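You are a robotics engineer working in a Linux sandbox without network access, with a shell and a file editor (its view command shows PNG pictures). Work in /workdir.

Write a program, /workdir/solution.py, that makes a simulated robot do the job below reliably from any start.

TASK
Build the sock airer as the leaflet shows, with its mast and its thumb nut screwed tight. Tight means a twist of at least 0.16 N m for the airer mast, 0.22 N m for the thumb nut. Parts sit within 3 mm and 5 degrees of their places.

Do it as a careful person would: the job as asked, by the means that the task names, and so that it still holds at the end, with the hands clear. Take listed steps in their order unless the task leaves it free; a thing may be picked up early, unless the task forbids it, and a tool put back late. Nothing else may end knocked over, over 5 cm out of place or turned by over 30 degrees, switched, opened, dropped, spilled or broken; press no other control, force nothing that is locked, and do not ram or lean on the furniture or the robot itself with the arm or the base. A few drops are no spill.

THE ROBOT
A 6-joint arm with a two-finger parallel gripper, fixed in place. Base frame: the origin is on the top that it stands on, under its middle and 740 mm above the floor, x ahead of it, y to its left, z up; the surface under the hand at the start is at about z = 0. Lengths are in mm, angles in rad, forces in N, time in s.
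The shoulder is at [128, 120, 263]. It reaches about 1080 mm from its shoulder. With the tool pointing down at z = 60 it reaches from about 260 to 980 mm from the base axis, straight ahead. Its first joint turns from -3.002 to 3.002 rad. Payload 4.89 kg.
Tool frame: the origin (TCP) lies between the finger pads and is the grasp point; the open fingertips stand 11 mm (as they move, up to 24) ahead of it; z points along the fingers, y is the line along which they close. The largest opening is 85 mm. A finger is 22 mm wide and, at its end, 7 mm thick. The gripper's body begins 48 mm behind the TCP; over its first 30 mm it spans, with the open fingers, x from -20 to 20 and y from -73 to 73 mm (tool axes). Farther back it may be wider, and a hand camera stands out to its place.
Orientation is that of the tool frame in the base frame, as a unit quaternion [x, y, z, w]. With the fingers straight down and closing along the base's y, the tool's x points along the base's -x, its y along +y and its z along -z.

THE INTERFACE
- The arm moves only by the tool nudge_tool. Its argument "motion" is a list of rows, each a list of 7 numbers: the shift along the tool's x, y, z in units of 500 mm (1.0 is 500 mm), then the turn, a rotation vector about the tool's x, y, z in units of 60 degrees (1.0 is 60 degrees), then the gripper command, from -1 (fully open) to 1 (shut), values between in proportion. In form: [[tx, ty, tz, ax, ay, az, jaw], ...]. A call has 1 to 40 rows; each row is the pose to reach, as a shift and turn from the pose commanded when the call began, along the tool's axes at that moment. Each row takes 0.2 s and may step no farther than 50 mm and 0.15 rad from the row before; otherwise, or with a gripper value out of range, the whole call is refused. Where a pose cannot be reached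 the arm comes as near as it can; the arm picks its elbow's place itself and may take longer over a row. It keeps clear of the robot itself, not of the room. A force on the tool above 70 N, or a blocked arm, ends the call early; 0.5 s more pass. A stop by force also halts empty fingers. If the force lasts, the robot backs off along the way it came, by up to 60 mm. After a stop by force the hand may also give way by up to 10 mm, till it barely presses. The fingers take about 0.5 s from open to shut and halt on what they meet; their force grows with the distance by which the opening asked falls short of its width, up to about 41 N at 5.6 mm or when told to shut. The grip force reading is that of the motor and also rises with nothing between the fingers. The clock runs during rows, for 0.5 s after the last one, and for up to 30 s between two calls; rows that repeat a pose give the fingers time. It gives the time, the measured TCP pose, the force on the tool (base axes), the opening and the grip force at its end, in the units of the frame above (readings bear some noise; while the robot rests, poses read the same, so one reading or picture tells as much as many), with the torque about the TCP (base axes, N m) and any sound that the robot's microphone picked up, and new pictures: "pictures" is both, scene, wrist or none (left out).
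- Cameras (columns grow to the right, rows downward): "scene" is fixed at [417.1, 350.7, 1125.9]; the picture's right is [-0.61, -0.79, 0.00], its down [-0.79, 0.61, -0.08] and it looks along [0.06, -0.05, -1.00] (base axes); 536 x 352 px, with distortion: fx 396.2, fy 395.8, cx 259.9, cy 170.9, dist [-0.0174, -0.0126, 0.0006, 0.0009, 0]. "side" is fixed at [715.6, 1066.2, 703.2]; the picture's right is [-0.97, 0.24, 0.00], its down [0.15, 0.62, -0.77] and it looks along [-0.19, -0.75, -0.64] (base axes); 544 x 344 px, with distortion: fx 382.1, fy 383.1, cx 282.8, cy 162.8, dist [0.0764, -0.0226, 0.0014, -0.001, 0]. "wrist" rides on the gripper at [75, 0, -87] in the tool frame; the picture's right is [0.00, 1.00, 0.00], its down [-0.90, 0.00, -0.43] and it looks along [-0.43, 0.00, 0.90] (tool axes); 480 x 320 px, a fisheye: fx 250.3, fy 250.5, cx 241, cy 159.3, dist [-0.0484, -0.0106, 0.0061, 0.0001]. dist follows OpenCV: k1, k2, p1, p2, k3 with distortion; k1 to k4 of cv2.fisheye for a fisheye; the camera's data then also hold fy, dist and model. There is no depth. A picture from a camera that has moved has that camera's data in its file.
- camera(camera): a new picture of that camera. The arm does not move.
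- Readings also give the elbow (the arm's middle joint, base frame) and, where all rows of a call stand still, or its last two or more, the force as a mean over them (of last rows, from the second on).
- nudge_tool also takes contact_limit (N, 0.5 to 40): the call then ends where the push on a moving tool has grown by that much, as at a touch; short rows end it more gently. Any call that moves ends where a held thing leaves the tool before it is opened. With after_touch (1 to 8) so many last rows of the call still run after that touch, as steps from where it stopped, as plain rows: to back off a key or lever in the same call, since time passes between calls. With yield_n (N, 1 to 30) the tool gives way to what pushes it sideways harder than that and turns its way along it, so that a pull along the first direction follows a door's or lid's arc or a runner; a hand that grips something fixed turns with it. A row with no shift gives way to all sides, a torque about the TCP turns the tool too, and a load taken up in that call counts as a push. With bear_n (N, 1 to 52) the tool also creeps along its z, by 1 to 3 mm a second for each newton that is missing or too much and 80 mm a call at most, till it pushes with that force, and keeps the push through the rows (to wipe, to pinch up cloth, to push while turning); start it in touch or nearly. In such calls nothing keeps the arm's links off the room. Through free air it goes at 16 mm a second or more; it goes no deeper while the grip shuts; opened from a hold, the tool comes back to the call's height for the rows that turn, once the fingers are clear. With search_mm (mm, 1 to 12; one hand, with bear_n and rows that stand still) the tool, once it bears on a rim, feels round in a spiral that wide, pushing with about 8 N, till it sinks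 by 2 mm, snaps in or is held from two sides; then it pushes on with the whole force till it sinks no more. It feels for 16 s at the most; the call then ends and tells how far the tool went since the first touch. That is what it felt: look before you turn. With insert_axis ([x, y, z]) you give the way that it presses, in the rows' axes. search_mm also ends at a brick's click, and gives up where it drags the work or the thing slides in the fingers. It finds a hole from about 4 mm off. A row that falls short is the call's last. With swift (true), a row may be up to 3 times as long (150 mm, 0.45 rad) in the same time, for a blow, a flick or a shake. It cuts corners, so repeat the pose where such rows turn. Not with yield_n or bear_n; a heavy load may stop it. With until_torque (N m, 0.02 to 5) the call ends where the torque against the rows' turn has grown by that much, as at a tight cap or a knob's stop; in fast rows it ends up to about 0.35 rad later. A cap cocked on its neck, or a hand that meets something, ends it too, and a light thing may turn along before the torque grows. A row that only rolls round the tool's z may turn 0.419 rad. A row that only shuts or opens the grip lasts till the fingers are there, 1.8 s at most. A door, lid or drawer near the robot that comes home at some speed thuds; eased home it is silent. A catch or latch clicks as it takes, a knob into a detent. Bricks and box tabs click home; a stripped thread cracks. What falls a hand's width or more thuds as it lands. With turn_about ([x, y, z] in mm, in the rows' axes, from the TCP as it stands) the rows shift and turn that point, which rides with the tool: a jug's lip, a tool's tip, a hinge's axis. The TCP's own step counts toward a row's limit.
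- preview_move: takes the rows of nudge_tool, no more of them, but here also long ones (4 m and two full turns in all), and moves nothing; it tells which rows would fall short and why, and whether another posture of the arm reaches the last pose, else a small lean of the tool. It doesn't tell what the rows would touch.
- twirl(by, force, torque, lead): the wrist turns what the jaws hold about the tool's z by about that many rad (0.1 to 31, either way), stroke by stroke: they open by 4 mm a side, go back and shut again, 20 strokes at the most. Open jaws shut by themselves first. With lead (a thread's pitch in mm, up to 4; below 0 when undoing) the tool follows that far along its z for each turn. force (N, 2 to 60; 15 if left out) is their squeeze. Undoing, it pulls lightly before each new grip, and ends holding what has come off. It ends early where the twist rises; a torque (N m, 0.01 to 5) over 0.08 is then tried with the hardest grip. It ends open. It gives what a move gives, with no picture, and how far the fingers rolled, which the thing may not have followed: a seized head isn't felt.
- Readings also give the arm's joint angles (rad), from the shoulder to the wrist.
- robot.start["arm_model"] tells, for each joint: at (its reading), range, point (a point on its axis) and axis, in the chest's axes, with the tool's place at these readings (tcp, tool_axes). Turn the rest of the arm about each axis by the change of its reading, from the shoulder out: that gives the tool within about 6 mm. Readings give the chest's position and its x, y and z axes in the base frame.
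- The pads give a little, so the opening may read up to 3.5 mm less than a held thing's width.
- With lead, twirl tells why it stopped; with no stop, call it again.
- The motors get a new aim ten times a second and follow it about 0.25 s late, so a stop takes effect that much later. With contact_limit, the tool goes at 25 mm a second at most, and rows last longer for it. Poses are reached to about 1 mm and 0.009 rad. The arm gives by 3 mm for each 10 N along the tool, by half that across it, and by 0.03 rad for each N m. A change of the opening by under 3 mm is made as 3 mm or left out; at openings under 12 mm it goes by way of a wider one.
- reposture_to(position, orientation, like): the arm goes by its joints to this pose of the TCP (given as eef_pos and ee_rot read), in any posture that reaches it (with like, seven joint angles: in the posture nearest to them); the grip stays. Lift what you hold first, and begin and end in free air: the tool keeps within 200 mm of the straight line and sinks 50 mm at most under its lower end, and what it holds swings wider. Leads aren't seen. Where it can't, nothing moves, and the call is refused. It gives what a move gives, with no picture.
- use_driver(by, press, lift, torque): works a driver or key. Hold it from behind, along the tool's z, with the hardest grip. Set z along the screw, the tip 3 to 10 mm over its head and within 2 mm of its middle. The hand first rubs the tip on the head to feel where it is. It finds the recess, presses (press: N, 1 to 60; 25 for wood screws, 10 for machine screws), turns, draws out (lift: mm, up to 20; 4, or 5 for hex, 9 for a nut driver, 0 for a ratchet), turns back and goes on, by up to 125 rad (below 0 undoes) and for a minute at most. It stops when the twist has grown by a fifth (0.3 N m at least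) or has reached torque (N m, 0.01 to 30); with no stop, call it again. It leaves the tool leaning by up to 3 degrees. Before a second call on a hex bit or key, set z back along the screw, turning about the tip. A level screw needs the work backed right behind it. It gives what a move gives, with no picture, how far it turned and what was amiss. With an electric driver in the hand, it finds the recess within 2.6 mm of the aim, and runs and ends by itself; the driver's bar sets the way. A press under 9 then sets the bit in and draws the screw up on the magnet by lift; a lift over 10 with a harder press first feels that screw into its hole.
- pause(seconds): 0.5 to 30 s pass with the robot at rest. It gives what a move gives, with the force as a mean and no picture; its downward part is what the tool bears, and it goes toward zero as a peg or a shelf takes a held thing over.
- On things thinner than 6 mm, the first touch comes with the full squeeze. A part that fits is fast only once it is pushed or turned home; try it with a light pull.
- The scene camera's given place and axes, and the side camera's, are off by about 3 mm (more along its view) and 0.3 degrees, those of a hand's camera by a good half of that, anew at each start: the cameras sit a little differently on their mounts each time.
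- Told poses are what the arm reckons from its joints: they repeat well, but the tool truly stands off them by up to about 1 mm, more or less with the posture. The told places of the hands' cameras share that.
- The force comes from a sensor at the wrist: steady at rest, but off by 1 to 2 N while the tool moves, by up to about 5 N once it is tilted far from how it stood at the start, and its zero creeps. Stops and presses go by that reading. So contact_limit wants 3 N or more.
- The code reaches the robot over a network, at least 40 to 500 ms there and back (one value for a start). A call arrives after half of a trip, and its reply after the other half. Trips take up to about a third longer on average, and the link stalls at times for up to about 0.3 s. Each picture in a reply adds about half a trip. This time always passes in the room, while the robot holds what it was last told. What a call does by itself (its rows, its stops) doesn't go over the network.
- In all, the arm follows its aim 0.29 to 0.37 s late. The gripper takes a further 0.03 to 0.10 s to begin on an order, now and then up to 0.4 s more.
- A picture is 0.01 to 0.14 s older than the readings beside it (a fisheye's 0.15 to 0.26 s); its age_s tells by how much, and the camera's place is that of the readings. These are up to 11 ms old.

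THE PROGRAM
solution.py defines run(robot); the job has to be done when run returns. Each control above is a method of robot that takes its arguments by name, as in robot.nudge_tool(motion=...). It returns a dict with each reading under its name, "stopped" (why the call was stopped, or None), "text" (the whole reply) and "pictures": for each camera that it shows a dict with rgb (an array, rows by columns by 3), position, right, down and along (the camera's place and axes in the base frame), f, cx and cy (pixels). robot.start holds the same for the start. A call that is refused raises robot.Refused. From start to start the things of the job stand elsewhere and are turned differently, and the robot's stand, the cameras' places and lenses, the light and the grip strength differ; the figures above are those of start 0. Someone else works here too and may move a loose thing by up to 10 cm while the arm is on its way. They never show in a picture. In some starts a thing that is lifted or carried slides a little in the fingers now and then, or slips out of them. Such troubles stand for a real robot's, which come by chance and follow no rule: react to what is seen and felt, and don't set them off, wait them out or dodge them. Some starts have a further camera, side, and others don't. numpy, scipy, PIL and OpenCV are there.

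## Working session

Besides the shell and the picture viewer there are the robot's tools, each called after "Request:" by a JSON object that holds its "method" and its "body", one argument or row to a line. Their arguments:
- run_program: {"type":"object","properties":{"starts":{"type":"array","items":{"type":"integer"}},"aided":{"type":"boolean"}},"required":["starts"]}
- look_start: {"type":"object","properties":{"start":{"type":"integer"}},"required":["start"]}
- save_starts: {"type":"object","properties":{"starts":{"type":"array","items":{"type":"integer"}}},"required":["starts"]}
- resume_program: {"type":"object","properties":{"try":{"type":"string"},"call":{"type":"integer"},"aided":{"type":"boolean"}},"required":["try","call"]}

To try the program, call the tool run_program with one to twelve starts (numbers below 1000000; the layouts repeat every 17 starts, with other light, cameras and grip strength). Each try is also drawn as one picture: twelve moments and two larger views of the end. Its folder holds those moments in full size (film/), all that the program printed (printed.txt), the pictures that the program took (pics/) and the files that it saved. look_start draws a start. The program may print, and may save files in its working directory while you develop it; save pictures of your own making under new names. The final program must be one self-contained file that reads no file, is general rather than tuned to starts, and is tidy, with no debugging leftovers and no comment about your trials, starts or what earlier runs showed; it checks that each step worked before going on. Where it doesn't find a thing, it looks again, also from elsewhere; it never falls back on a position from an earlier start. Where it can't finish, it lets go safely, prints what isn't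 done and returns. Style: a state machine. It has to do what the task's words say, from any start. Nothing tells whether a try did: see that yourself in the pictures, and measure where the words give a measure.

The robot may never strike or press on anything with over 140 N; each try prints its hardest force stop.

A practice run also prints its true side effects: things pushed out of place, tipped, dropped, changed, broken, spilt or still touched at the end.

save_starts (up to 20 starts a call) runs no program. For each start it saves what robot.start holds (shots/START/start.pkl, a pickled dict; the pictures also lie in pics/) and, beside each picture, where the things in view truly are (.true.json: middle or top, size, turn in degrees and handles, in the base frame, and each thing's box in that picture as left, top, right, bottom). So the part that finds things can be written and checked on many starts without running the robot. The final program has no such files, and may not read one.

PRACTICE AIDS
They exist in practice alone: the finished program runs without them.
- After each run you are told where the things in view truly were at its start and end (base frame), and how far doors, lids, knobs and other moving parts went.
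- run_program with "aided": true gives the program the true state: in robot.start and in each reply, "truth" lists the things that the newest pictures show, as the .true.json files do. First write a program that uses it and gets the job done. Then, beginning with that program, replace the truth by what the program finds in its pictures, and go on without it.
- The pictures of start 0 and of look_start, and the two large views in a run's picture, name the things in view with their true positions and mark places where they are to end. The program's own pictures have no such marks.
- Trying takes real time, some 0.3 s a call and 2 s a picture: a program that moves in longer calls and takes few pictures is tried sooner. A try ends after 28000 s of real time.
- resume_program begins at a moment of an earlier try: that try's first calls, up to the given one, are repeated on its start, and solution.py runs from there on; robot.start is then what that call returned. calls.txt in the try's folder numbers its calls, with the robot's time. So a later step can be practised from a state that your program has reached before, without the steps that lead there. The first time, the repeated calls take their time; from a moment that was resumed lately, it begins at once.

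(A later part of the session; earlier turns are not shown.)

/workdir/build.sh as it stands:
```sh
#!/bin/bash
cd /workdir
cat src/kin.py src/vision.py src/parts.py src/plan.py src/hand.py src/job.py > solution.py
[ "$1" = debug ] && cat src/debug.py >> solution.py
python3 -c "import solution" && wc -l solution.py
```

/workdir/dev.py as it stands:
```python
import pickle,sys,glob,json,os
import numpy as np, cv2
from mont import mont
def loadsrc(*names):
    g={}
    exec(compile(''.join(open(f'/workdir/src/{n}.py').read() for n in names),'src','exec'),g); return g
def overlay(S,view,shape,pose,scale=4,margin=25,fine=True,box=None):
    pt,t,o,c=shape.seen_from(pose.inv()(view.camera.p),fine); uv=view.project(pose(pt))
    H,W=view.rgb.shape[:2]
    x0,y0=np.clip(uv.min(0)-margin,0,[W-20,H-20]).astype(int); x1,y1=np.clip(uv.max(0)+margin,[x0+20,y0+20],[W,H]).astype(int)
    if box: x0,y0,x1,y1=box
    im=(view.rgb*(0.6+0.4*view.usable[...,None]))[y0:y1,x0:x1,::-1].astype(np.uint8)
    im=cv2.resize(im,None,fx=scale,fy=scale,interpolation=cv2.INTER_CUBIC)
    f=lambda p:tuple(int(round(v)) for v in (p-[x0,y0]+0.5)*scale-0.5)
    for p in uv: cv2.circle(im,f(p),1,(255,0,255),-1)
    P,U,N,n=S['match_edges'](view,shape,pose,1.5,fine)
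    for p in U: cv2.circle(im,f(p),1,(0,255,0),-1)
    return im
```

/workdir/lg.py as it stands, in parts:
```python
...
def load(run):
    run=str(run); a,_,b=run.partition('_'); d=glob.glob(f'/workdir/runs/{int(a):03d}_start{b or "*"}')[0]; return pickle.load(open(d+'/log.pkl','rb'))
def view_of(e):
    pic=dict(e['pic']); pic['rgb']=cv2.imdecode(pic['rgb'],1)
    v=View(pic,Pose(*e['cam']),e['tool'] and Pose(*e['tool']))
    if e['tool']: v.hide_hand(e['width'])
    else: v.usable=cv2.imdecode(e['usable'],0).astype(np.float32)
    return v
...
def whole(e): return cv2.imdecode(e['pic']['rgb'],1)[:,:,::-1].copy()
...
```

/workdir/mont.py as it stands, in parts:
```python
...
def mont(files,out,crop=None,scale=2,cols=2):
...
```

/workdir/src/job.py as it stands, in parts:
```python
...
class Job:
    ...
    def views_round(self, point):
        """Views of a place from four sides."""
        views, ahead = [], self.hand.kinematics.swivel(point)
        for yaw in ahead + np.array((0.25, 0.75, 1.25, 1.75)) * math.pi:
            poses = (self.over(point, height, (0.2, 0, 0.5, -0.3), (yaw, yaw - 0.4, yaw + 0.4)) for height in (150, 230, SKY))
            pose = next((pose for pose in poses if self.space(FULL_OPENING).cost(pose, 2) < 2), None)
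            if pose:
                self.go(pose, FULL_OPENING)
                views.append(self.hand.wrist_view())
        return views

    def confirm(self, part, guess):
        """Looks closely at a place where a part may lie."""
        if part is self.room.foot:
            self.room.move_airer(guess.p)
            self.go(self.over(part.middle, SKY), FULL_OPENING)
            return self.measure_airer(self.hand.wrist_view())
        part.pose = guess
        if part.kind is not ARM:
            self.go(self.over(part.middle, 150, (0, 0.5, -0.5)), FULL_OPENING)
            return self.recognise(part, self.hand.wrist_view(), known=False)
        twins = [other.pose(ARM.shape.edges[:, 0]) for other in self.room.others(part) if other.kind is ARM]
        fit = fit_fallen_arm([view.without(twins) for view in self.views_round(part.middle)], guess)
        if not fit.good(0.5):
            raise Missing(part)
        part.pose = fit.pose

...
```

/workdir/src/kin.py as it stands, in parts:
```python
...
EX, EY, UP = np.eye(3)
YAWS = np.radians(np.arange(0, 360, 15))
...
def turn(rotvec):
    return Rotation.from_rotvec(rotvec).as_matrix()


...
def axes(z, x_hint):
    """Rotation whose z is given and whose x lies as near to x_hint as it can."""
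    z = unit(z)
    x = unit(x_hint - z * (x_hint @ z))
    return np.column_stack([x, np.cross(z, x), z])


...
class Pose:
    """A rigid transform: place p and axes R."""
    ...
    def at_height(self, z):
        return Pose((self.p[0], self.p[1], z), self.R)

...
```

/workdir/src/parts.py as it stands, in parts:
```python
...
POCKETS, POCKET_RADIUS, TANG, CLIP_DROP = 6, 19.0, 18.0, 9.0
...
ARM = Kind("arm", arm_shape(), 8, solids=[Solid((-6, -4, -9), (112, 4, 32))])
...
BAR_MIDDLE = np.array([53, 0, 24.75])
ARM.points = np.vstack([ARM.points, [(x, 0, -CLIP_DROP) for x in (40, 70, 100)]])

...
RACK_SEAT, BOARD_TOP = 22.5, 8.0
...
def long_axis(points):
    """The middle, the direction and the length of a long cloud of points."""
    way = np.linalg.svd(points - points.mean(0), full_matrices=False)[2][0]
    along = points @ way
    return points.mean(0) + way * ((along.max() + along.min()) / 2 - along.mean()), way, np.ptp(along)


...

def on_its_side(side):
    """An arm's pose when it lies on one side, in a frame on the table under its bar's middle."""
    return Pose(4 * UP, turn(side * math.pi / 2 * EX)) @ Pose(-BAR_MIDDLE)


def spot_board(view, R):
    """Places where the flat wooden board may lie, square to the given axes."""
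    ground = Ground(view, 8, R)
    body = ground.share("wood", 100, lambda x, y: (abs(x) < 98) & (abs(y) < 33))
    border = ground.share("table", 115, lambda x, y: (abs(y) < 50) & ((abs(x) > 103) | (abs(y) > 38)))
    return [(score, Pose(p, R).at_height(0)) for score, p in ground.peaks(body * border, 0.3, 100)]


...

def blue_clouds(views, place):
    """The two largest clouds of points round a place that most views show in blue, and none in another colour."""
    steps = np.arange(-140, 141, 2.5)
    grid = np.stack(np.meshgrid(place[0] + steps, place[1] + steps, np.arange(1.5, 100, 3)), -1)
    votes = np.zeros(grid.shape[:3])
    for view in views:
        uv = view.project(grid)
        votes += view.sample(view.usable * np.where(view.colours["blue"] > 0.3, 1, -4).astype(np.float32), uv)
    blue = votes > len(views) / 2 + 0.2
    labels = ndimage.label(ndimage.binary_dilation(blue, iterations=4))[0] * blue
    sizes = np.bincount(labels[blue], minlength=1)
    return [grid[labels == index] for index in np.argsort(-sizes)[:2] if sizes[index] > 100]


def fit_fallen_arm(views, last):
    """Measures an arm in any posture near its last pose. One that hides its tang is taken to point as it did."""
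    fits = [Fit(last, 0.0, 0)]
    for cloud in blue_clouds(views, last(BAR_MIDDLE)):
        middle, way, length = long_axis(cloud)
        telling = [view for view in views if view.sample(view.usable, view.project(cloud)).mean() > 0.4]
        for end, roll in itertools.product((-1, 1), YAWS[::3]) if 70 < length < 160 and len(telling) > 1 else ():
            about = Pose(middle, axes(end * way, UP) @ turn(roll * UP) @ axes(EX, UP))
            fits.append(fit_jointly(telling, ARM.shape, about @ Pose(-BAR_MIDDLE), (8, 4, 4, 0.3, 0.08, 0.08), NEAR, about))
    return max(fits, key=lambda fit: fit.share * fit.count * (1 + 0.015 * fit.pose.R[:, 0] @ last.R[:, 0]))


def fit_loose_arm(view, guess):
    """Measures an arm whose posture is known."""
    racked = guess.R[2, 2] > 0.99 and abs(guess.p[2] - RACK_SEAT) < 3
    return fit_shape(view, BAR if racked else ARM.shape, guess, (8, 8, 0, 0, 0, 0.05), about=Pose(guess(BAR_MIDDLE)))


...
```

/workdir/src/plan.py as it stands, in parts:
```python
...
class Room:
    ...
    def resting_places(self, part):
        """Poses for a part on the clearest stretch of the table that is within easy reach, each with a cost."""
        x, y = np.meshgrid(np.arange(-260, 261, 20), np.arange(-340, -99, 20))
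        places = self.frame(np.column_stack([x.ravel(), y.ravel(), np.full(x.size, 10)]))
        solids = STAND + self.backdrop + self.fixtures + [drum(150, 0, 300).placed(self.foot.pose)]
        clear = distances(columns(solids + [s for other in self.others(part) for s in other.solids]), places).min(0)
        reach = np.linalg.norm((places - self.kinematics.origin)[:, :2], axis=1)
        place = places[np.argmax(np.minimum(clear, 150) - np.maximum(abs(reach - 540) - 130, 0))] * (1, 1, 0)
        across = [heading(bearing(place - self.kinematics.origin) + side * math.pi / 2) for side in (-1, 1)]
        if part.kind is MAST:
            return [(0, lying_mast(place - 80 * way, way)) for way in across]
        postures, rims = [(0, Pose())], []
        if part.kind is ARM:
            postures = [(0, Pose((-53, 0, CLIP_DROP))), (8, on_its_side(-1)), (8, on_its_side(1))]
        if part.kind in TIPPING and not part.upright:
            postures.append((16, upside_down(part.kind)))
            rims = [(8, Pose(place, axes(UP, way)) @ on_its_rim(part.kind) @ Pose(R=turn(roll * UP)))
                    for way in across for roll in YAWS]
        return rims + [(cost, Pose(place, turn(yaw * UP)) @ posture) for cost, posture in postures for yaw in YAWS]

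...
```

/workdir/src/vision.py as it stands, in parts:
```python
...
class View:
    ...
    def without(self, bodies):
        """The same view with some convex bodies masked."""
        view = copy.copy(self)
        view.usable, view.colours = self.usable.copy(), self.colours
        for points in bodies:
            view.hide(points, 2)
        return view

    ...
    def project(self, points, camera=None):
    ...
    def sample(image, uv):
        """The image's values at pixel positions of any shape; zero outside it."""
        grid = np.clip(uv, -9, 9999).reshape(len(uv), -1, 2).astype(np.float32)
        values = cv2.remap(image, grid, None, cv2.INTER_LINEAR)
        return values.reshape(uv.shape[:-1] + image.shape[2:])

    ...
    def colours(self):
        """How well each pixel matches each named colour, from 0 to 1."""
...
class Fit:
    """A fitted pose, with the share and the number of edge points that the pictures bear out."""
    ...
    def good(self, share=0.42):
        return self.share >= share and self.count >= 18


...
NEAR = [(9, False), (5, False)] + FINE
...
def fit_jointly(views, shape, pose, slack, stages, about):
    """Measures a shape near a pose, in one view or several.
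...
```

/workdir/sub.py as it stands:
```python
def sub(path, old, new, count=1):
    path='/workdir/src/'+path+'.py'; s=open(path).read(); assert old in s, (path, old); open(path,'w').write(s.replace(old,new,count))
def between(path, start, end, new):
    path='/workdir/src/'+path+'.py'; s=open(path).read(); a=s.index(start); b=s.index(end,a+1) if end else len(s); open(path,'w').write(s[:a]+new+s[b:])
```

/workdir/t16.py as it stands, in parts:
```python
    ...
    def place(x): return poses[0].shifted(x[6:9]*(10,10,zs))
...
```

```bash
cd /workdir && cat > t45.py <<'EOF'
from lg import *
def cases(run):
    L,_=load(run)
    for i,e in enumerate(L):
        if 'fallen' in e:
            n,lp,lR,fp,fR=e['fallen']; last=Pose(lp,lR)
            arms=[Pose(*p[2]) for p in e['parts'] if p[0]=='arm' and p[2] is not None and np.linalg.norm(p[2][0]-lp)>1e-6]
            tw=[a(ARM.shape.edges[:,0]) for a in arms]
            T=[t for ee in L[i-n+1:i+1] for t in ee['truth'] if t['name'].endswith('arm') and min(np.linalg.norm(a((53,0,11))-t['centre']) for a in arms)>8]
            yield i,[view_of(x).without(tw) for x in L[i-n+1:i+1]],last,T[-1] if T else None
if __name__=='__main__':
  for run in sys.argv[1:]:
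    for i,views,last,t in cases(run):
        f=fit_fallen_arm(views,last); cl=blue_clouds(views,last(BAR_MIDDLE))
        err=f.pose((53,0,11))-t['centre']; tilt=np.degrees(np.arccos(f.pose.R[2,2]))
        print(run,i,len(views),'%.2f %4d'%(f.share,f.count),'err',err.round(),'tilt %.0f/%d'%(tilt,t['tilt']),'BAD' if np.linalg.norm(err)>5 else '',[(len(c),long_axis(c)[0][2].round(),long_axis(c)[2].round()) for c in cl])
EOF
python3 t45.py 34_18 35_23 | sed 's/np.float64//g'
```

```text
34_18 5 4 0.86 1061 err [ 1. -0. -0.] tilt 6/5  [(1218, (68.0), (125.0))]
34_18 15 4 0.86 1000 err [ 1. -0.  1.] tilt 94/90  [(4204, (45.0), (131.0))]
34_18 23 4 0.94 1168 err [ 1.  0. -0.] tilt 13/13  [(1216, (52.0), (125.0))]
34_18 33 4 0.87 1087 err [ 0. -0. -1.] tilt 13/13  [(1170, (52.0), (124.0))]
34_18 47 4 0.88 1108 err [-0.  0. -1.] tilt 13/13  [(1168, (52.0), (124.0))]
34_18 55 4 0.92 1145 err [ 0. -1. -2.] tilt 2/0  [(1137, (32.0), (119.0))]
35_23 5 4 0.81 1003 err [1. 1. 0.] tilt 88/90  [(2044, (13.0), (119.0))]
35_23 11 4 0.81 1028 err [ 0.  0. -1.] tilt 76/90  [(1988, (13.0), (118.0))]
35_23 19 4 0.76  960 err [-3.  0. 29.] tilt 166/0 BAD [(957, (47.0), (118.0))]
35_23 24 4 0.74  930 err [ 1. -1. -1.] tilt 2/0  [(909, (47.0), (120.0))]
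35_23 34 4 0.89 1117 err [-0.  0. -2.] tilt 12/13  [(990, (52.0), (123.0))]
35_23 42 4 0.85 1076 err [-0. -1. -1.] tilt 88/90  [(1443, (9.0), (119.0))]
35_23 48 4 0.90 1136 err [-0. -1. -1.] tilt 0/0  [(1091, (32.0), (119.0))]
35_23 58 4 0.75  955 err [-0. -0. -1.] tilt 6/5  [(904, (69.0), (119.0))]
35_23 64 4 0.88 1037 err [-1.  0.  3.] tilt 97/90  [(1312, (10.0), (107.0))]
35_23 70 4 0.88 1110 err [-1. -0.  3.] tilt 94/90  [(1573, (9.0), (119.0))]
35_23 76 4 0.69  808 err [-17.  14.  39.] tilt 2/90 BAD [(6359, (43.0), (119.0))]
35_23 82 4 0.84 1068 err [-0. -0.  2.] tilt 99/90  [(1417, (9.0), (119.0))]
35_23 88 4 0.82  943 err [-1. -0. -0.] tilt 88/90  [(1136, (7.0), (115.0))]
35_23 94 4 0.70  860 err [ 2. -1. 24.] tilt 93/90 BAD [(6273, (41.0), (119.0))]
35_23 105 4 0.86 1079 err [-0. -1. -0.] tilt 89/90  [(1427, (9.0), (119.0))]
35_23 109 4 0.70  857 err [ 2. -1. 26.] tilt 94/90 BAD [(6300, (42.0), (121.0))]
35_23 120 4 0.88 1101 err [-0. -0. -0.] tilt 86/90  [(1427, (9.0), (119.0))]
35_23 124 4 0.71  903 err [ 3. -0. 21.] tilt 85/90 BAD [(6310, (41.0), (119.0))]
35_23 136 4 0.85 1073 err [-0. -0. -0.] tilt 87/90  [(1460, (9.0), (119.0))]
35_23 140 4 0.70  862 err [ 2. -1. 30.] tilt 89/90 BAD [(6320, (42.0), (119.0))]
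35_23 151 4 0.85 1066 err [ 0. -0.  0.] tilt 87/90  [(1490, (9.0), (119.0))]
35_23 155 4 0.72  892 err [ 5.  2. 28.] tilt 124/90 BAD [(6306, (41.0), (119.0))]
35_23 167 4 0.85 1069 err [-0. -0. -0.] tilt 89/90  [(1415, (9.0), (119.0))]
35_23 171 4 0.72  905 err [ 5.  2. 29.] tilt 126/90 BAD [(6199, (41.0), (121.0))]
35_23 183 4 0.88 1108 err [-0. -0. -0.] tilt 84/90  [(1445, (9.0), (119.0))]
35_23 187 4 0.76  960 err [ 1. -1. 22.] tilt 87/90 BAD [(6256, (41.0), (119.0))]
```

```bash
cd /workdir && cat tr.py; python3 - <<'EOF'
from lg import *
L,_=load('35_23')
for i in range(91,95): print(L[i]['cam'][0].round())
EOF
sed -n 31,38p runs/035_start23/log.txt | cut -c1-230;  sed -n 198,206p runs/035_start23/log.txt | cut -c1-230; sed -n 215,238p runs/035_start23/log.txt | cut -c1-230;  sed -n 260,284p runs/035_start23/log.txt | cut -c1-230
```

```text
from lg import *
L,T=load(sys.argv[1])
for t in T[int(sys.argv[2])-1:int(sys.argv[3])]:
    o=t[3]
    if t[1]!='camera': print(t[0],t[1][:5],{k:v for k,v in t[2].items() if k!='insert_axis'} or '',o.get('time'),o.get('eef_pos'),'F',o.get('contact_force'),'T',o.get('torque'),o.get('gripper_width'),(o.get('stopped') or '')[:60],t[4][:90])
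[729. -72. 251.]
[729. -69. 250.]
[725. -68. 252.]
[725. -72. 251.]
    view 6 wrist_view call 22 tcp [ 431.4 -370.2  108.3]
      fit arm 0.80 256 moved [-0.46 -0.77  0.  ] [-0.   0.  -0.9] at [ 426.8 -370.4    7.3]
GRASP arm call 22 t 39
    view 7 wrist_view call 25 tcp [ 428.9 -374.6   32. ]
      fit arm 0.67 143 moved [-0.1  0.2  0. ] [ 0.   0.  -0.3] at [ 426.7 -370.2    7.3]
  TROUBLE Slipped('it slipped out of the fingers')
    #28 nudge_tool [430.0, -373.0, 108.9] F [0.3, -0.1, 0.7] w 0.0 | stopped in row 4: the held thing left the tool; the commanded pose is now t // heard: thud 
    grip [  0. -21.   6.] [0. 1. 0.] open 26 cost 2.0 w 0.0 aside True rough True
    view 59 wrist_view call 265 tcp [ 785.6 -367.7  154.7]
      fit arm 0.99 305 moved [-0.07  0.07  0.  ] [ 0.   0.  -0.2] at [ 786.1 -353.5   39.5]
GRASP arm call 265 t 401
    view 60 wrist_view call 268 tcp [ 786.2 -374.4   79.7]
      fit arm 0.98 303 moved [ 0.17 -0.17  0.  ] [-0.  -0.   0.2] at [ 786.3 -353.7   39.5]
    grip [25.  0. 34.] [ 0.  0. -1.] open 26 cost 0.0 w 7.6 aside False rough False
AIM arm call 271 t 408
  TROUBLE Slipped('it slipped out of the fingers')
    #272 nudge_tool [777.3, -370.0, 318.5] F [0.2, 0.0, 0.4] w 0.0 | stopped in row 5: the held thing left the tool; the commanded pose is now t // heard: thud 
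    view 65 wrist_view call 284 tcp [ 754.2 -242.3  100.7]
      fit arm 0.96 295 moved [ 0.63 -0.65  0.  ] [-0.   0.  -0.1] at [ 704.2 -253.4    7.9]
GRASP arm call 284 t 429
    view 66 wrist_view call 287 tcp [ 721.2 -249.9   33.3]
      fit arm 0.80 168 moved [-0.29 -0.02  0.  ] [-0.   0.   0.2] at [ 703.9 -253.4    7.9]
  TROUBLE Slipped('it slipped out of the fingers')
    #290 nudge_tool [744.4, -245.3, 103.1] F [-0.4, 0.7, 0.6] w 0.0 | stopped in row 4: the held thing left the tool; the commanded pose is now t // heard: thud 
    grip [  0.   -23.31  12.32] [ 0.    0.94 -0.34] open 26 cost 2.0 w 0.0 aside True rough True
RECOVER arm call 290 t 437
LOOK arm call 292 t 438
    view 67 wrist_view call 295 tcp [ 758.9 -288.4  149.6]
    view 68 wrist_view call 297 tcp [ 758.6 -288.4  150.2]
    view 69 wrist_view call 299 tcp [ 758.5 -288.4  149.9]
    view 70 wrist_view call 301 tcp [ 758.4 -288.1  149.8]
      fallen 0.88 1110 mid [ 761. -284.    6.] x [-0.15 -0.99  0.02] z [ 0.99 -0.15 -0.07] tilt 94 truth [-0.7 -0.1  2.5] tilt 90 1 s
    view 71 wrist_view call 303 tcp [ 791.  -233.2  101.5]
      fit arm 0.94 289 moved [ 0.47 -0.94  0.  ] [-0.  -0.  -0.1] at [ 745.  -229.     6.4]
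GRASP arm call 303 t 457
    view 72 wrist_view call 306 tcp [ 760.3 -231.1   32.7]
      fit arm 0.80 169 moved [-0.43  0.91  0.  ] [ 0.  -0.  -0.1] at [ 744.5 -228.1    6.4]
    grip [  0.   -23.31  12.32] [ 0.    0.94 -0.34] open 26 cost 2.0 w 12.0 aside True rough True
SET_ASIDE arm call 309 t 464
  TROUBLE Slipped('it slipped out of the fingers')
    #310 nudge_tool [682.5, -79.6, 107.8] F [0.6, -0.3, 0.4] w 0.0 | stopped in row 21: the held thing left the tool; the commanded pose is now  
    view 83 wrist_view call 338 tcp [683.1 -13.4  79. ]
      fit arm 0.89 259 moved [-0.29 -1.18  0.  ] [0.  0.  0.1] at [683.2 -96.8   7.3]
GRASP arm call 338 t 514
    view 84 wrist_view call 341 tcp [682.9 -72.6  29.4]
      fit arm 0.79 149 moved [0.55 1.3  0.  ] [ 0. -0. -0.] at [683.8 -95.5   7.3]
    grip [  0.   -22.46  18.13] [ 0.    0.77 -0.64] open 26 cost 2.0 w 12.0 aside True rough True
SET_ASIDE arm call 344 t 522
  TROUBLE Slipped('it slipped out of the fingers')
    #345 nudge_tool [763.4, -52.7, 98.1] F [-1.2, 0.3, 1.0] w 0.0 | stopped in row 24: the held thing left the tool; the commanded pose is now  
RECOVER arm call 345 t 528
LOOK arm call 347 t 530
    view 85 wrist_view call 349 tcp [795.8 -51.7 149.5]
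    view 86 wrist_view call 351 tcp [754.6 -38.8 150.4]
    view 87 wrist_view call 353 tcp [700.4 -99.3 150.2]
    view 88 wrist_view call 355 tcp [ 761.  -153.3  150.2]
      fallen 0.82 943 mid [ 763. -196.    4.] x [-0.56 -0.83  0.  ] z [ 0.83 -0.56  0.04] tilt 88 truth [-0.6 -0.3 -0.2] tilt 90 1 s
    view 89 wrist_view call 357 tcp [ 801.9 -157.8  102.6]
      fit arm 0.96 293 moved [ 0.5  -0.45  0.  ] [-0.  -0.  -0.2] at [ 772.6 -138.7    3.1]
GRASP arm call 357 t 550
    view 90 wrist_view call 360 tcp [ 783.1 -145.6   30.5]
      fit arm 0.82 173 moved [-0.4   0.56  0.  ] [0.  0.  0.1] at [ 772.2 -138.1    3.1]
    grip [  0.   -23.31  12.32] [ 0.    0.94 -0.34] open 26 cost 2.0 w 12.0 aside True rough True
SET_ASIDE arm call 363 t 557
    #365 nudge_tool [682.8, -79.0, 27.2] F [0.1, -0.1, 1.7] w 12.0 | stopped in row 15: the force on the tool changed by as much as was asked; t 
CHOOSE arm call 367 t 568
```

```bash
cd /workdir && cat > p9.py <<'EOF'
from sub import *
between('parts','def blue_clouds','def fit_loose_arm','''def blue_clouds(views, place):
    """The two largest clouds of points round a place that three views show in blue."""
    steps = np.arange(-140, 141, 2.5)
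    grid = np.stack(np.meshgrid(place[0] + steps, place[1] + steps, np.arange(1.5, 250, 3)), -1)
    votes = sum(view.sample(view.usable * view.colours["blue"], view.project(grid)) > 0.3 for view in views)
    blue = votes >= min(3, len(views))
    labels = ndimage.label(ndimage.binary_dilation(blue, iterations=4))[0] * blue
    sizes = np.bincount(labels[blue], minlength=1)
    return [grid[labels == index] for index in np.argsort(-sizes)[:2] if sizes[index] > 100]


def fit_fallen_arm(views, last):
    """Measures an arm in any posture near its last pose. If its tang is hidden, it stands and points as it did."""
    fits = [Fit(last, 0.0, 0)]
    for cloud in blue_clouds(views, last(BAR_MIDDLE)):
        middle, way, length = long_axis(cloud)
        telling = [view for view in views if view.sample(view.usable, view.project(cloud)).mean() > 0.4]
        for end, roll in itertools.product((-1, 1), YAWS[::3]) if 70 < length < 160 and len(telling) > 1 else ():
            about = Pose(middle, axes(end * way, UP) @ turn(roll * UP) @ axes(EX, UP))
            guess = about @ Pose(-BAR_MIDDLE)
            fits.append(fit_jointly(telling, ARM.shape, guess, (8, 4, 4, 0.3, 0.08, 0.08), NEAR, about))
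    fit = max(fits, key=lambda fit: fit.share * fit.count * (60 + fit.pose.R[:, 0] @ last.R[:, 0] + 3 * fit.pose.R[2, 2]))
    for level, posture in itertools.product((0, BOARD_TOP), ARM_RESTS):
        rest = Pose(fit.pose(BAR_MIDDLE), axes(UP, fit.pose.R[:, 0])).at_height(level) @ posture
        if np.linalg.norm(rest(ARM.points) - fit.pose(ARM.points), axis=1).mean() < 3.5:
            return replace(fit, pose=rest)
    return fit


''')
between('parts','def on_its_side','def spot_board','')
sub('parts','''ARM.points = np.vstack(''','''ARM_RESTS = [Pose((-53, 0, CLIP_DROP))] + [Pose(4 * UP, turn(side * math.pi / 2 * EX)) @ Pose(-BAR_MIDDLE) for side in (-1, 1)]
ARM.points = np.vstack(''')
sub('plan','postures = [(0, Pose((-53, 0, CLIP_DROP))), (8, on_its_side(-1)), (8, on_its_side(1))]','postures = list(zip((0, 8, 8), ARM_RESTS))')
sub('job','(0.2, 0, 0.5, -0.3)','(0.2, 0.5)')
sub('job','''        fit = fit_fallen_arm([view.without(twins) for view in self.views_round(part.middle)], guess)
        if not fit.good(0.5):''','''        views = [view.without(twins) for view in self.views_round(part.middle)]
        fit = fit_fallen_arm(views, guess) if len(views) > 1 else None
        if not (fit and fit.good(0.5)):''')
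EOF
python3 p9.py && ./build.sh debug && time python3 t45.py 34_18 35_23 | sed 's/np.float64//g' | head -20; echo 3 > seed.txt
```

```text
1898 solution.py
34_18 5 4 0.86 1059 err [ 1. -0. -0.] tilt 6/5  [(2916, (63.0), (132.0))]
34_18 15 4 0.86 1008 err [ 1. -0.  1.] tilt 94/90  [(8821, (36.0), (139.0)), (148, (63.0), (61.0))]
34_18 23 4 0.93 1161 err [ 1.  0. -0.] tilt 13/13  [(2489, (47.0), (133.0))]
34_18 33 4 0.86 1086 err [ 0. -0. -1.] tilt 13/13  [(3119, (45.0), (132.0)), (112, (61.0), (62.0))]
34_18 47 4 0.88 1107 err [-0.  0. -1.] tilt 13/13  [(2983, (46.0), (132.0))]
34_18 55 4 0.92 1146 err [ 0. -1. -1.] tilt 0/0  [(2093, (30.0), (129.0))]
35_23 5 4 0.81 1014 err [1. 1. 3.] tilt 90/90  [(3108, (18.0), (122.0))]
35_23 11 4 0.81 1027 err [ 0.  0. -1.] tilt 76/90  [(3189, (18.0), (121.0))]
35_23 19 4 0.73  923 err [ 0. -1. -2.] tilt 2/0  [(1879, (44.0), (123.0))]
35_23 24 4 0.74  932 err [ 1. -1. -1.] tilt 2/0  [(1831, (44.0), (125.0))]
35_23 34 4 0.89 1118 err [-0.  0. -2.] tilt 12/13  [(1432, (51.0), (127.0))]
35_23 42 4 0.85 1073 err [-0. -1. -0.] tilt 90/90  [(2538, (14.0), (121.0))]
35_23 48 4 0.89 1134 err [-0. -1. -1.] tilt 0/0  [(1640, (31.0), (122.0))]
35_23 58 4 0.75  948 err [-0. -0. -1.] tilt 6/5  [(1603, (69.0), (124.0))]
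35_23 64 4 0.88 1039 err [-1.  0. -0.] tilt 90/90  [(2062, (14.0), (107.0))]
35_23 70 4 0.88 1111 err [-1. -0. -0.] tilt 90/90  [(3141, (17.0), (122.0))]
35_23 76 4 0.00    0 err [-1.  4. -4.] tilt 90/90 BAD [(8964, (109.0), (216.0))]
35_23 82 4 0.84 1051 err [-0. -0. -0.] tilt 90/90  [(2338, (13.0), (122.0))]
35_23 88 4 0.82  942 err [-1. -0. -0.] tilt 90/90  [(1684, (9.0), (118.0))]
35_23 94 4 0.00    0 err [-1. -1. -0.] tilt 90/90  [(8457, (108.0), (213.0))]
real	0m40.040s
user	0m37.787s
sys	0m3.220s
```

Request:
{"method": "resume_program", "body": {
  "try": "033_start23",
  "call": 117,
  "aided": true
}}

```text
start 23: the program ran to its end; ended at 998 s after 366 calls; force stops 0; side effects: none; picture: runs/036_start23/film.png
truly, at the start (base frame, mm): airer foot middle [509.0, -264.0, 25.0], turned -179.0 degrees; drip dish middle [693.0, -219.0, 11.0], turned -177.0 degrees; slotted crown middle [604.0, -419.0, 12.0], turned 96.0 degrees; airer arm middle [877.0, -416.0, 34.0], turned -90.0 degrees; airer arm middle [835.0, -416.0, 34.0], turned -90.0 degrees; airer arm middle [793.0, -416.0, 34.0], turned -90.0 degrees; airer arm middle [357.0, -416.0, 34.0], turned -90.0 degrees; airer arm middle [315.0, -416.0, 34.0], turned -90.0 degrees; airer arm middle [273.0, -416.0, 34.0], turned -90.0 degrees; locking disc middle [184.0, -265.0, 8.0], turned -13.0 degrees; airer mast middle [358.0, -106.0, 15.0], turned -86.0 degrees; thumb nut middle [140.0, -410.0, 13.0], turned -146.0 degrees; sock airer leaflet middle [643.0, -604.0, 133.0], turned 175.0 degrees; wool rinse flask cap middle [128.0, -645.0, 177.0], turned -178.0 degrees
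truly, at the end (base frame, mm): airer foot middle [509.0, -264.0, 25.0], turned -179.0 degrees; drip dish middle [508.0, -264.0, 25.0], turned -178.0 degrees; slotted crown middle [508.0, -263.0, 183.0], turned 105.0 degrees; airer arm middle [877.0, -416.0, 34.0], turned -90.0 degrees; airer arm middle [836.0, -417.0, 44.0], turned -101.0 degrees; airer arm middle [527.0, -333.0, 187.0], turned -75.0 degrees; airer arm middle [439.0, -245.0, 187.0], turned 165.0 degrees; airer arm middle [578.0, -282.0, 187.0], turned -15.0 degrees; airer arm middle [490.0, -194.0, 187.0], turned 105.0 degrees; locking disc middle [184.0, -265.0, 8.0], turned -13.0 degrees; airer mast middle [509.0, -264.0, 133.0], turned -35.0 degrees; thumb nut middle [140.0, -410.0, 13.0], turned -146.0 degrees; sock airer leaflet middle [643.0, -604.0, 133.0], turned 175.0 degrees; sock clip pot cap middle [1042.0, -637.0, 52.0], turned 178.0 degrees
grasp, arm: test
grasp, arm: test
grasp, arm: test
grasp, arm: test
grasp, arm: test
grasp, arm: there is no room to take it
grasp, arm: there is no room to take it
grasp, arm: there is no room to take it
grasp, arm: it slipped out of the fingers
grasp, arm: there is no room to take it
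grasp, arm: there is no room to take it
grasp, arm: there is no room to take it
grasp, arm: there is no room to take it
look, arm: the arm is not where it was
grasp, arm: there is no room to take it
grasp, arm: there is no room to take it
grasp, arm: there is no room to take it
grasp, arm: there is no room to take it
not done: arm, arm, disc, nut
calls 363 views 106 real 561 s
```

```bash
cd /workdir && grep -n "DROP\|fallen\|TROUBLE\|rough True\|SET_ASIDE\|leant\|over seat" runs/036_start23/log.txt | cut -c1-170
```

```text
23:  DROP h 38 pitch 0.04 roll 0.08
30:      fallen 0.93 1104 mid [ 354. -423.   53.] x [ 0.03 -0.97 -0.22] z [-0.   -0.22  0.98] tilt 13 truth [-0.4 -0.2 -1.1] tilt 13 1 s
45:    over seat -1.2 miss [0.03 0.33]
59:  DROP h 52 pitch 0.15 roll -0.05
66:      fallen 0.91 1129 mid [ 321. -425.   53.] x [-0.01 -0.98 -0.22] z [-0.   -0.22  0.98] tilt 13 truth [-0.3  0.1 -0.4] tilt 13 1 s
81:    over seat -2.3 miss [ 0.71 -0.27]
95:  DROP h 51 pitch 0.15 roll -0.06
102:      fallen 0.79 981 mid [ 203. -440.    4.] x [ 0.17 -0.99  0.  ] z [0.99 0.17 0.  ] tilt 90 truth [-1.2 -0.3 -0. ] tilt 90 1 s
108:    grip [  0.   -22.46  18.13] [ 0.    0.77 -0.64] open 26 cost 2.0 w 12.0 aside True rough True
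109:SET_ASIDE arm call 110 t 184
117:      fallen 0.91 1159 mid [734. -66.  34.] x [-0.87  0.5   0.  ] z [0. 0. 1.] tilt 0 truth [-1.  -0.3 -1. ] tilt 0 1 s
132:    over seat -0.0 miss [0.34 0.11]
146:  DROP h 73 pitch 0.15 roll -0.05
153:      fallen 0.91 1107 mid [ 718. -377.    4.] x [ 0.22 -0.98  0.  ] z [0.98 0.22 0.  ] tilt 90 truth [-1.3 -0.3 -0. ] tilt 90 1 s
159:    grip [  0.   -22.46  18.13] [ 0.    0.77 -0.64] open 26 cost 2.0 w 12.0 aside True rough True
160:SET_ASIDE arm call 178 t 303
168:      fallen 0.90 1138 mid [734. -67.  34.] x [-0.87  0.5   0.  ] z [0. 0. 1.] tilt 0 truth [-0.6 -0.4 -1. ] tilt 0 1 s
183:    over seat -1.8 miss [-0.56 -0.26]
197:  DROP h 35 pitch 0.11 roll 0.11
203:      fallen 0.75 659 mid [ 850. -422.   44.] x [-0.1  -0.99 -0.  ] z [ 0.99 -0.1   0.03] tilt 88 truth [-0.3 -0.8 -0.9] tilt 90 1 s
207:  TROUBLE Trouble('there is no room to take it')
212:      fallen 0.77 433 mid [ 850. -424.   43.] x [-0.1  -1.   -0.02] z [ 0.91 -0.1   0.41] tilt 66 truth [ 0.9 -2.3 -6.6] tilt 90 1 s
216:  TROUBLE Trouble('there is no room to take it')
221:      fallen 0.80 460 mid [ 849. -423.   45.] x [-0.1  -0.99 -0.01] z [ 0.97 -0.1   0.23] tilt 76 truth [-0.8 -1.4 -2.5] tilt 90 1 s
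225:  TROUBLE Trouble('there is no room to take it')
230:      fallen 0.88 495 mid [ 850. -422.   45.] x [-0.11 -0.99  0.01] z [ 0.99 -0.11  0.04] tilt 88 truth [-1.1 -0.7  0.1] tilt 90 1 s
236:  TROUBLE Slipped('it slipped out of the fingers')
238:    grip [  0. -21.   6.] [0. 1. 0.] open 26 cost 2.0 w 0.0 aside True rough True
243:      fallen 0.77 416 mid [ 849. -421.   44.] x [-0.18 -0.98  0.  ] z [ 0.96 -0.18  0.21] tilt 78 truth [-0.2 -1.1 -3.4] tilt 90 1 s
247:  TROUBLE Trouble('there is no room to take it')
253:      fallen 0.83 716 mid [ 849. -420.   43.] x [-0.18 -0.98  0.01] z [ 0.98 -0.18  0.02] tilt 89 truth [-0.1 -0.8 -0.9] tilt 90 1 s
257:  TROUBLE Trouble('there is no room to take it')
263:      fallen 0.81 679 mid [ 850. -420.   43.] x [-0.18 -0.98  0.  ] z [ 0.98 -0.18  0.02] tilt 89 truth [ 0.1 -0.6 -1.2] tilt 90 1 s
267:  TROUBLE Trouble('there is no room to take it')
272:      fallen 0.81 440 mid [ 851. -423.   39.] x [-0.18 -0.98  0.01] z [ 0.87 -0.16  0.48] tilt 62 truth [  3.6  -3.7 -11.3] tilt 90 1 s
276:  TROUBLE Trouble('there is no room to take it')
281:      fallen 0.50 317 mid [ 971. -510.   88.] x [ 0.75 -0.61 -0.26] z [0.65 0.75 0.12] tilt 83 truth [  84.9 -104.6   52.7] tilt 0 1 s
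284:  TROUBLE Missing('the arm is not where it was')
295:      fallen 0.89 469 mid [ 849. -420.   44.] x [-0.18 -0.98  0.01] z [ 0.98 -0.18 -0.01] tilt 91 truth [-0.6 -0.1 -0.1] tilt 90 1 s
300:      fallen 0.80 635 mid [ 850. -420.   43.] x [-0.18 -0.98  0.  ] z [ 0.98 -0.18  0.01] tilt 89 truth [ 0.  -0.9 -1.1] tilt 90 1 s
304:  TROUBLE Trouble('there is no room to take it')
309:      fallen 0.78 424 mid [ 849. -421.   44.] x [-0.17 -0.98 -0.02] z [ 0.96 -0.16 -0.24] tilt 104 truth [-0.4 -1.7  3.5] tilt 90 1 s
313:  TROUBLE Trouble('there is no room to take it')
318:      fallen 0.76 416 mid [ 849. -421.   45.] x [-0.17 -0.98 -0.02] z [ 0.96 -0.16 -0.21] tilt 102 truth [-0.6 -1.5  3.5] tilt 90 1 s
322:  TROUBLE Trouble('there is no room to take it')
327:      fallen 0.82 451 mid [ 852. -424.   38.] x [-0.2  -0.98  0.03] z [ 0.83 -0.14  0.55] tilt 57 truth [  4.9  -4.7 -13.8] tilt 90 1 s
331:  TROUBLE Trouble('there is no room to take it')
```

```bash
cd /workdir && sed -n 198,240p runs/036_start23/log.txt | cut -c1-150; python3 - <<'EOF'
from lg import *
L,_=load('36_23')
idx=[i for i,e in enumerate(L) if 'fallen' in e]; print(idx)
i=idx[6]
mont([whole(L[j]) for j in (i-2,i-1,i,idx[9]+2)],'v/a.png',scale=1,cols=2)
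EOF
```

```text
RECOVER arm call 228 t 401
LOOK arm call 230 t 403
    view 54 wrist_view call 232 tcp [ 829.8 -380.3  150. ]
    view 55 wrist_view call 234 tcp [ 807.3 -400.4  150. ]
    view 56 wrist_view call 236 tcp [ 827.1 -433.6  149.5]
      fallen 0.75 659 mid [ 850. -422.   44.] x [-0.1  -0.99 -0.  ] z [ 0.99 -0.1   0.03] tilt 88 truth [-0.3 -0.8 -0.9] tilt 90 1 s
    view 57 wrist_view call 238 tcp [ 848.  -413.2  150.5]
      fit arm 0.88 271 moved [ 0.97 -0.1   0.  ] [ 0.  -0.  -0.3] at [ 832.  -367.    42.8]
GRASP arm call 238 t 415
  TROUBLE Trouble('there is no room to take it')
RECOVER arm call 238 t 415
LOOK arm call 240 t 416
    view 58 wrist_view call 242 tcp [ 837.5 -395.3  149.6]
    view 59 wrist_view call 244 tcp [ 827.4 -407.9  150.8]
      fallen 0.77 433 mid [ 850. -424.   43.] x [-0.1  -1.   -0.02] z [ 0.91 -0.1   0.41] tilt 66 truth [ 0.9 -2.3 -6.6] tilt 90 1 s
    view 60 wrist_view call 246 tcp [ 848.3 -415.1  149.7]
      fit arm 0.82 253 moved [1.43 2.48 0.  ] [ 0.   0.  -0.2] at [ 834.5 -366.    33.8]
GRASP arm call 246 t 425
  TROUBLE Trouble('there is no room to take it')
RECOVER arm call 246 t 425
LOOK arm call 248 t 427
    view 61 wrist_view call 250 tcp [ 838.3 -394.3  149.3]
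    view 62 wrist_view call 252 tcp [ 827.9 -407.2  150.4]
      fallen 0.80 460 mid [ 849. -423.   45.] x [-0.1  -0.99 -0.01] z [ 0.97 -0.1   0.23] tilt 76 truth [-0.8 -1.4 -2.5] tilt 90 1 s
    view 63 wrist_view call 254 tcp [ 847.2 -413.1  149.4]
      fit arm 0.84 260 moved [1.37 1.19 0.  ] [-0.   0.  -0.1] at [ 832.3 -366.4   39.5]
GRASP arm call 254 t 434
  TROUBLE Trouble('there is no room to take it')
RECOVER arm call 254 t 434
LOOK arm call 256 t 435
    view 64 wrist_view call 258 tcp [ 837.4 -395.   150.8]
    view 65 wrist_view call 260 tcp [ 827.7 -408.   149.6]
      fallen 0.88 495 mid [ 850. -422.   45.] x [-0.11 -0.99  0.01] z [ 0.99 -0.11  0.04] tilt 88 truth [-1.1 -0.7  0.1] tilt 90 1 s
    view 66 wrist_view call 262 tcp [ 832.6 -366.4  144.2]
      fit arm 0.90 288 moved [ 0.16 -0.4   0.  ] [ 0.   0.  -0.1] at [ 830.9 -367.2   43.3]
GRASP arm call 262 t 443
    view 67 wrist_view call 265 tcp [ 835.3 -367.5   68.7]
      fit arm 0.81 174 moved [-0.04  0.48  0.  ] [-0.  0.  0.] at [ 830.9 -366.8   43.3]
  TROUBLE Slipped('it slipped out of the fingers')
    #268 nudge_tool [833.5, -367.6, 144.5] F [0.1, 0.3, -0.4] w 0.0 | stopped in row 4: the held thing left the tool; the commanded pose is now t 
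    grip [  0. -21.   6.] [0. 1. 0.] open 26 cost 2.0 w 0.0 aside True rough True
RECOVER arm call 268 t 449
LOOK arm call 270 t 451
[5, 15, 25, 31, 41, 47, 56, 59, 62, 65, 69, 73, 77, 80, 83, 92, 95, 98, 101, 104]
```

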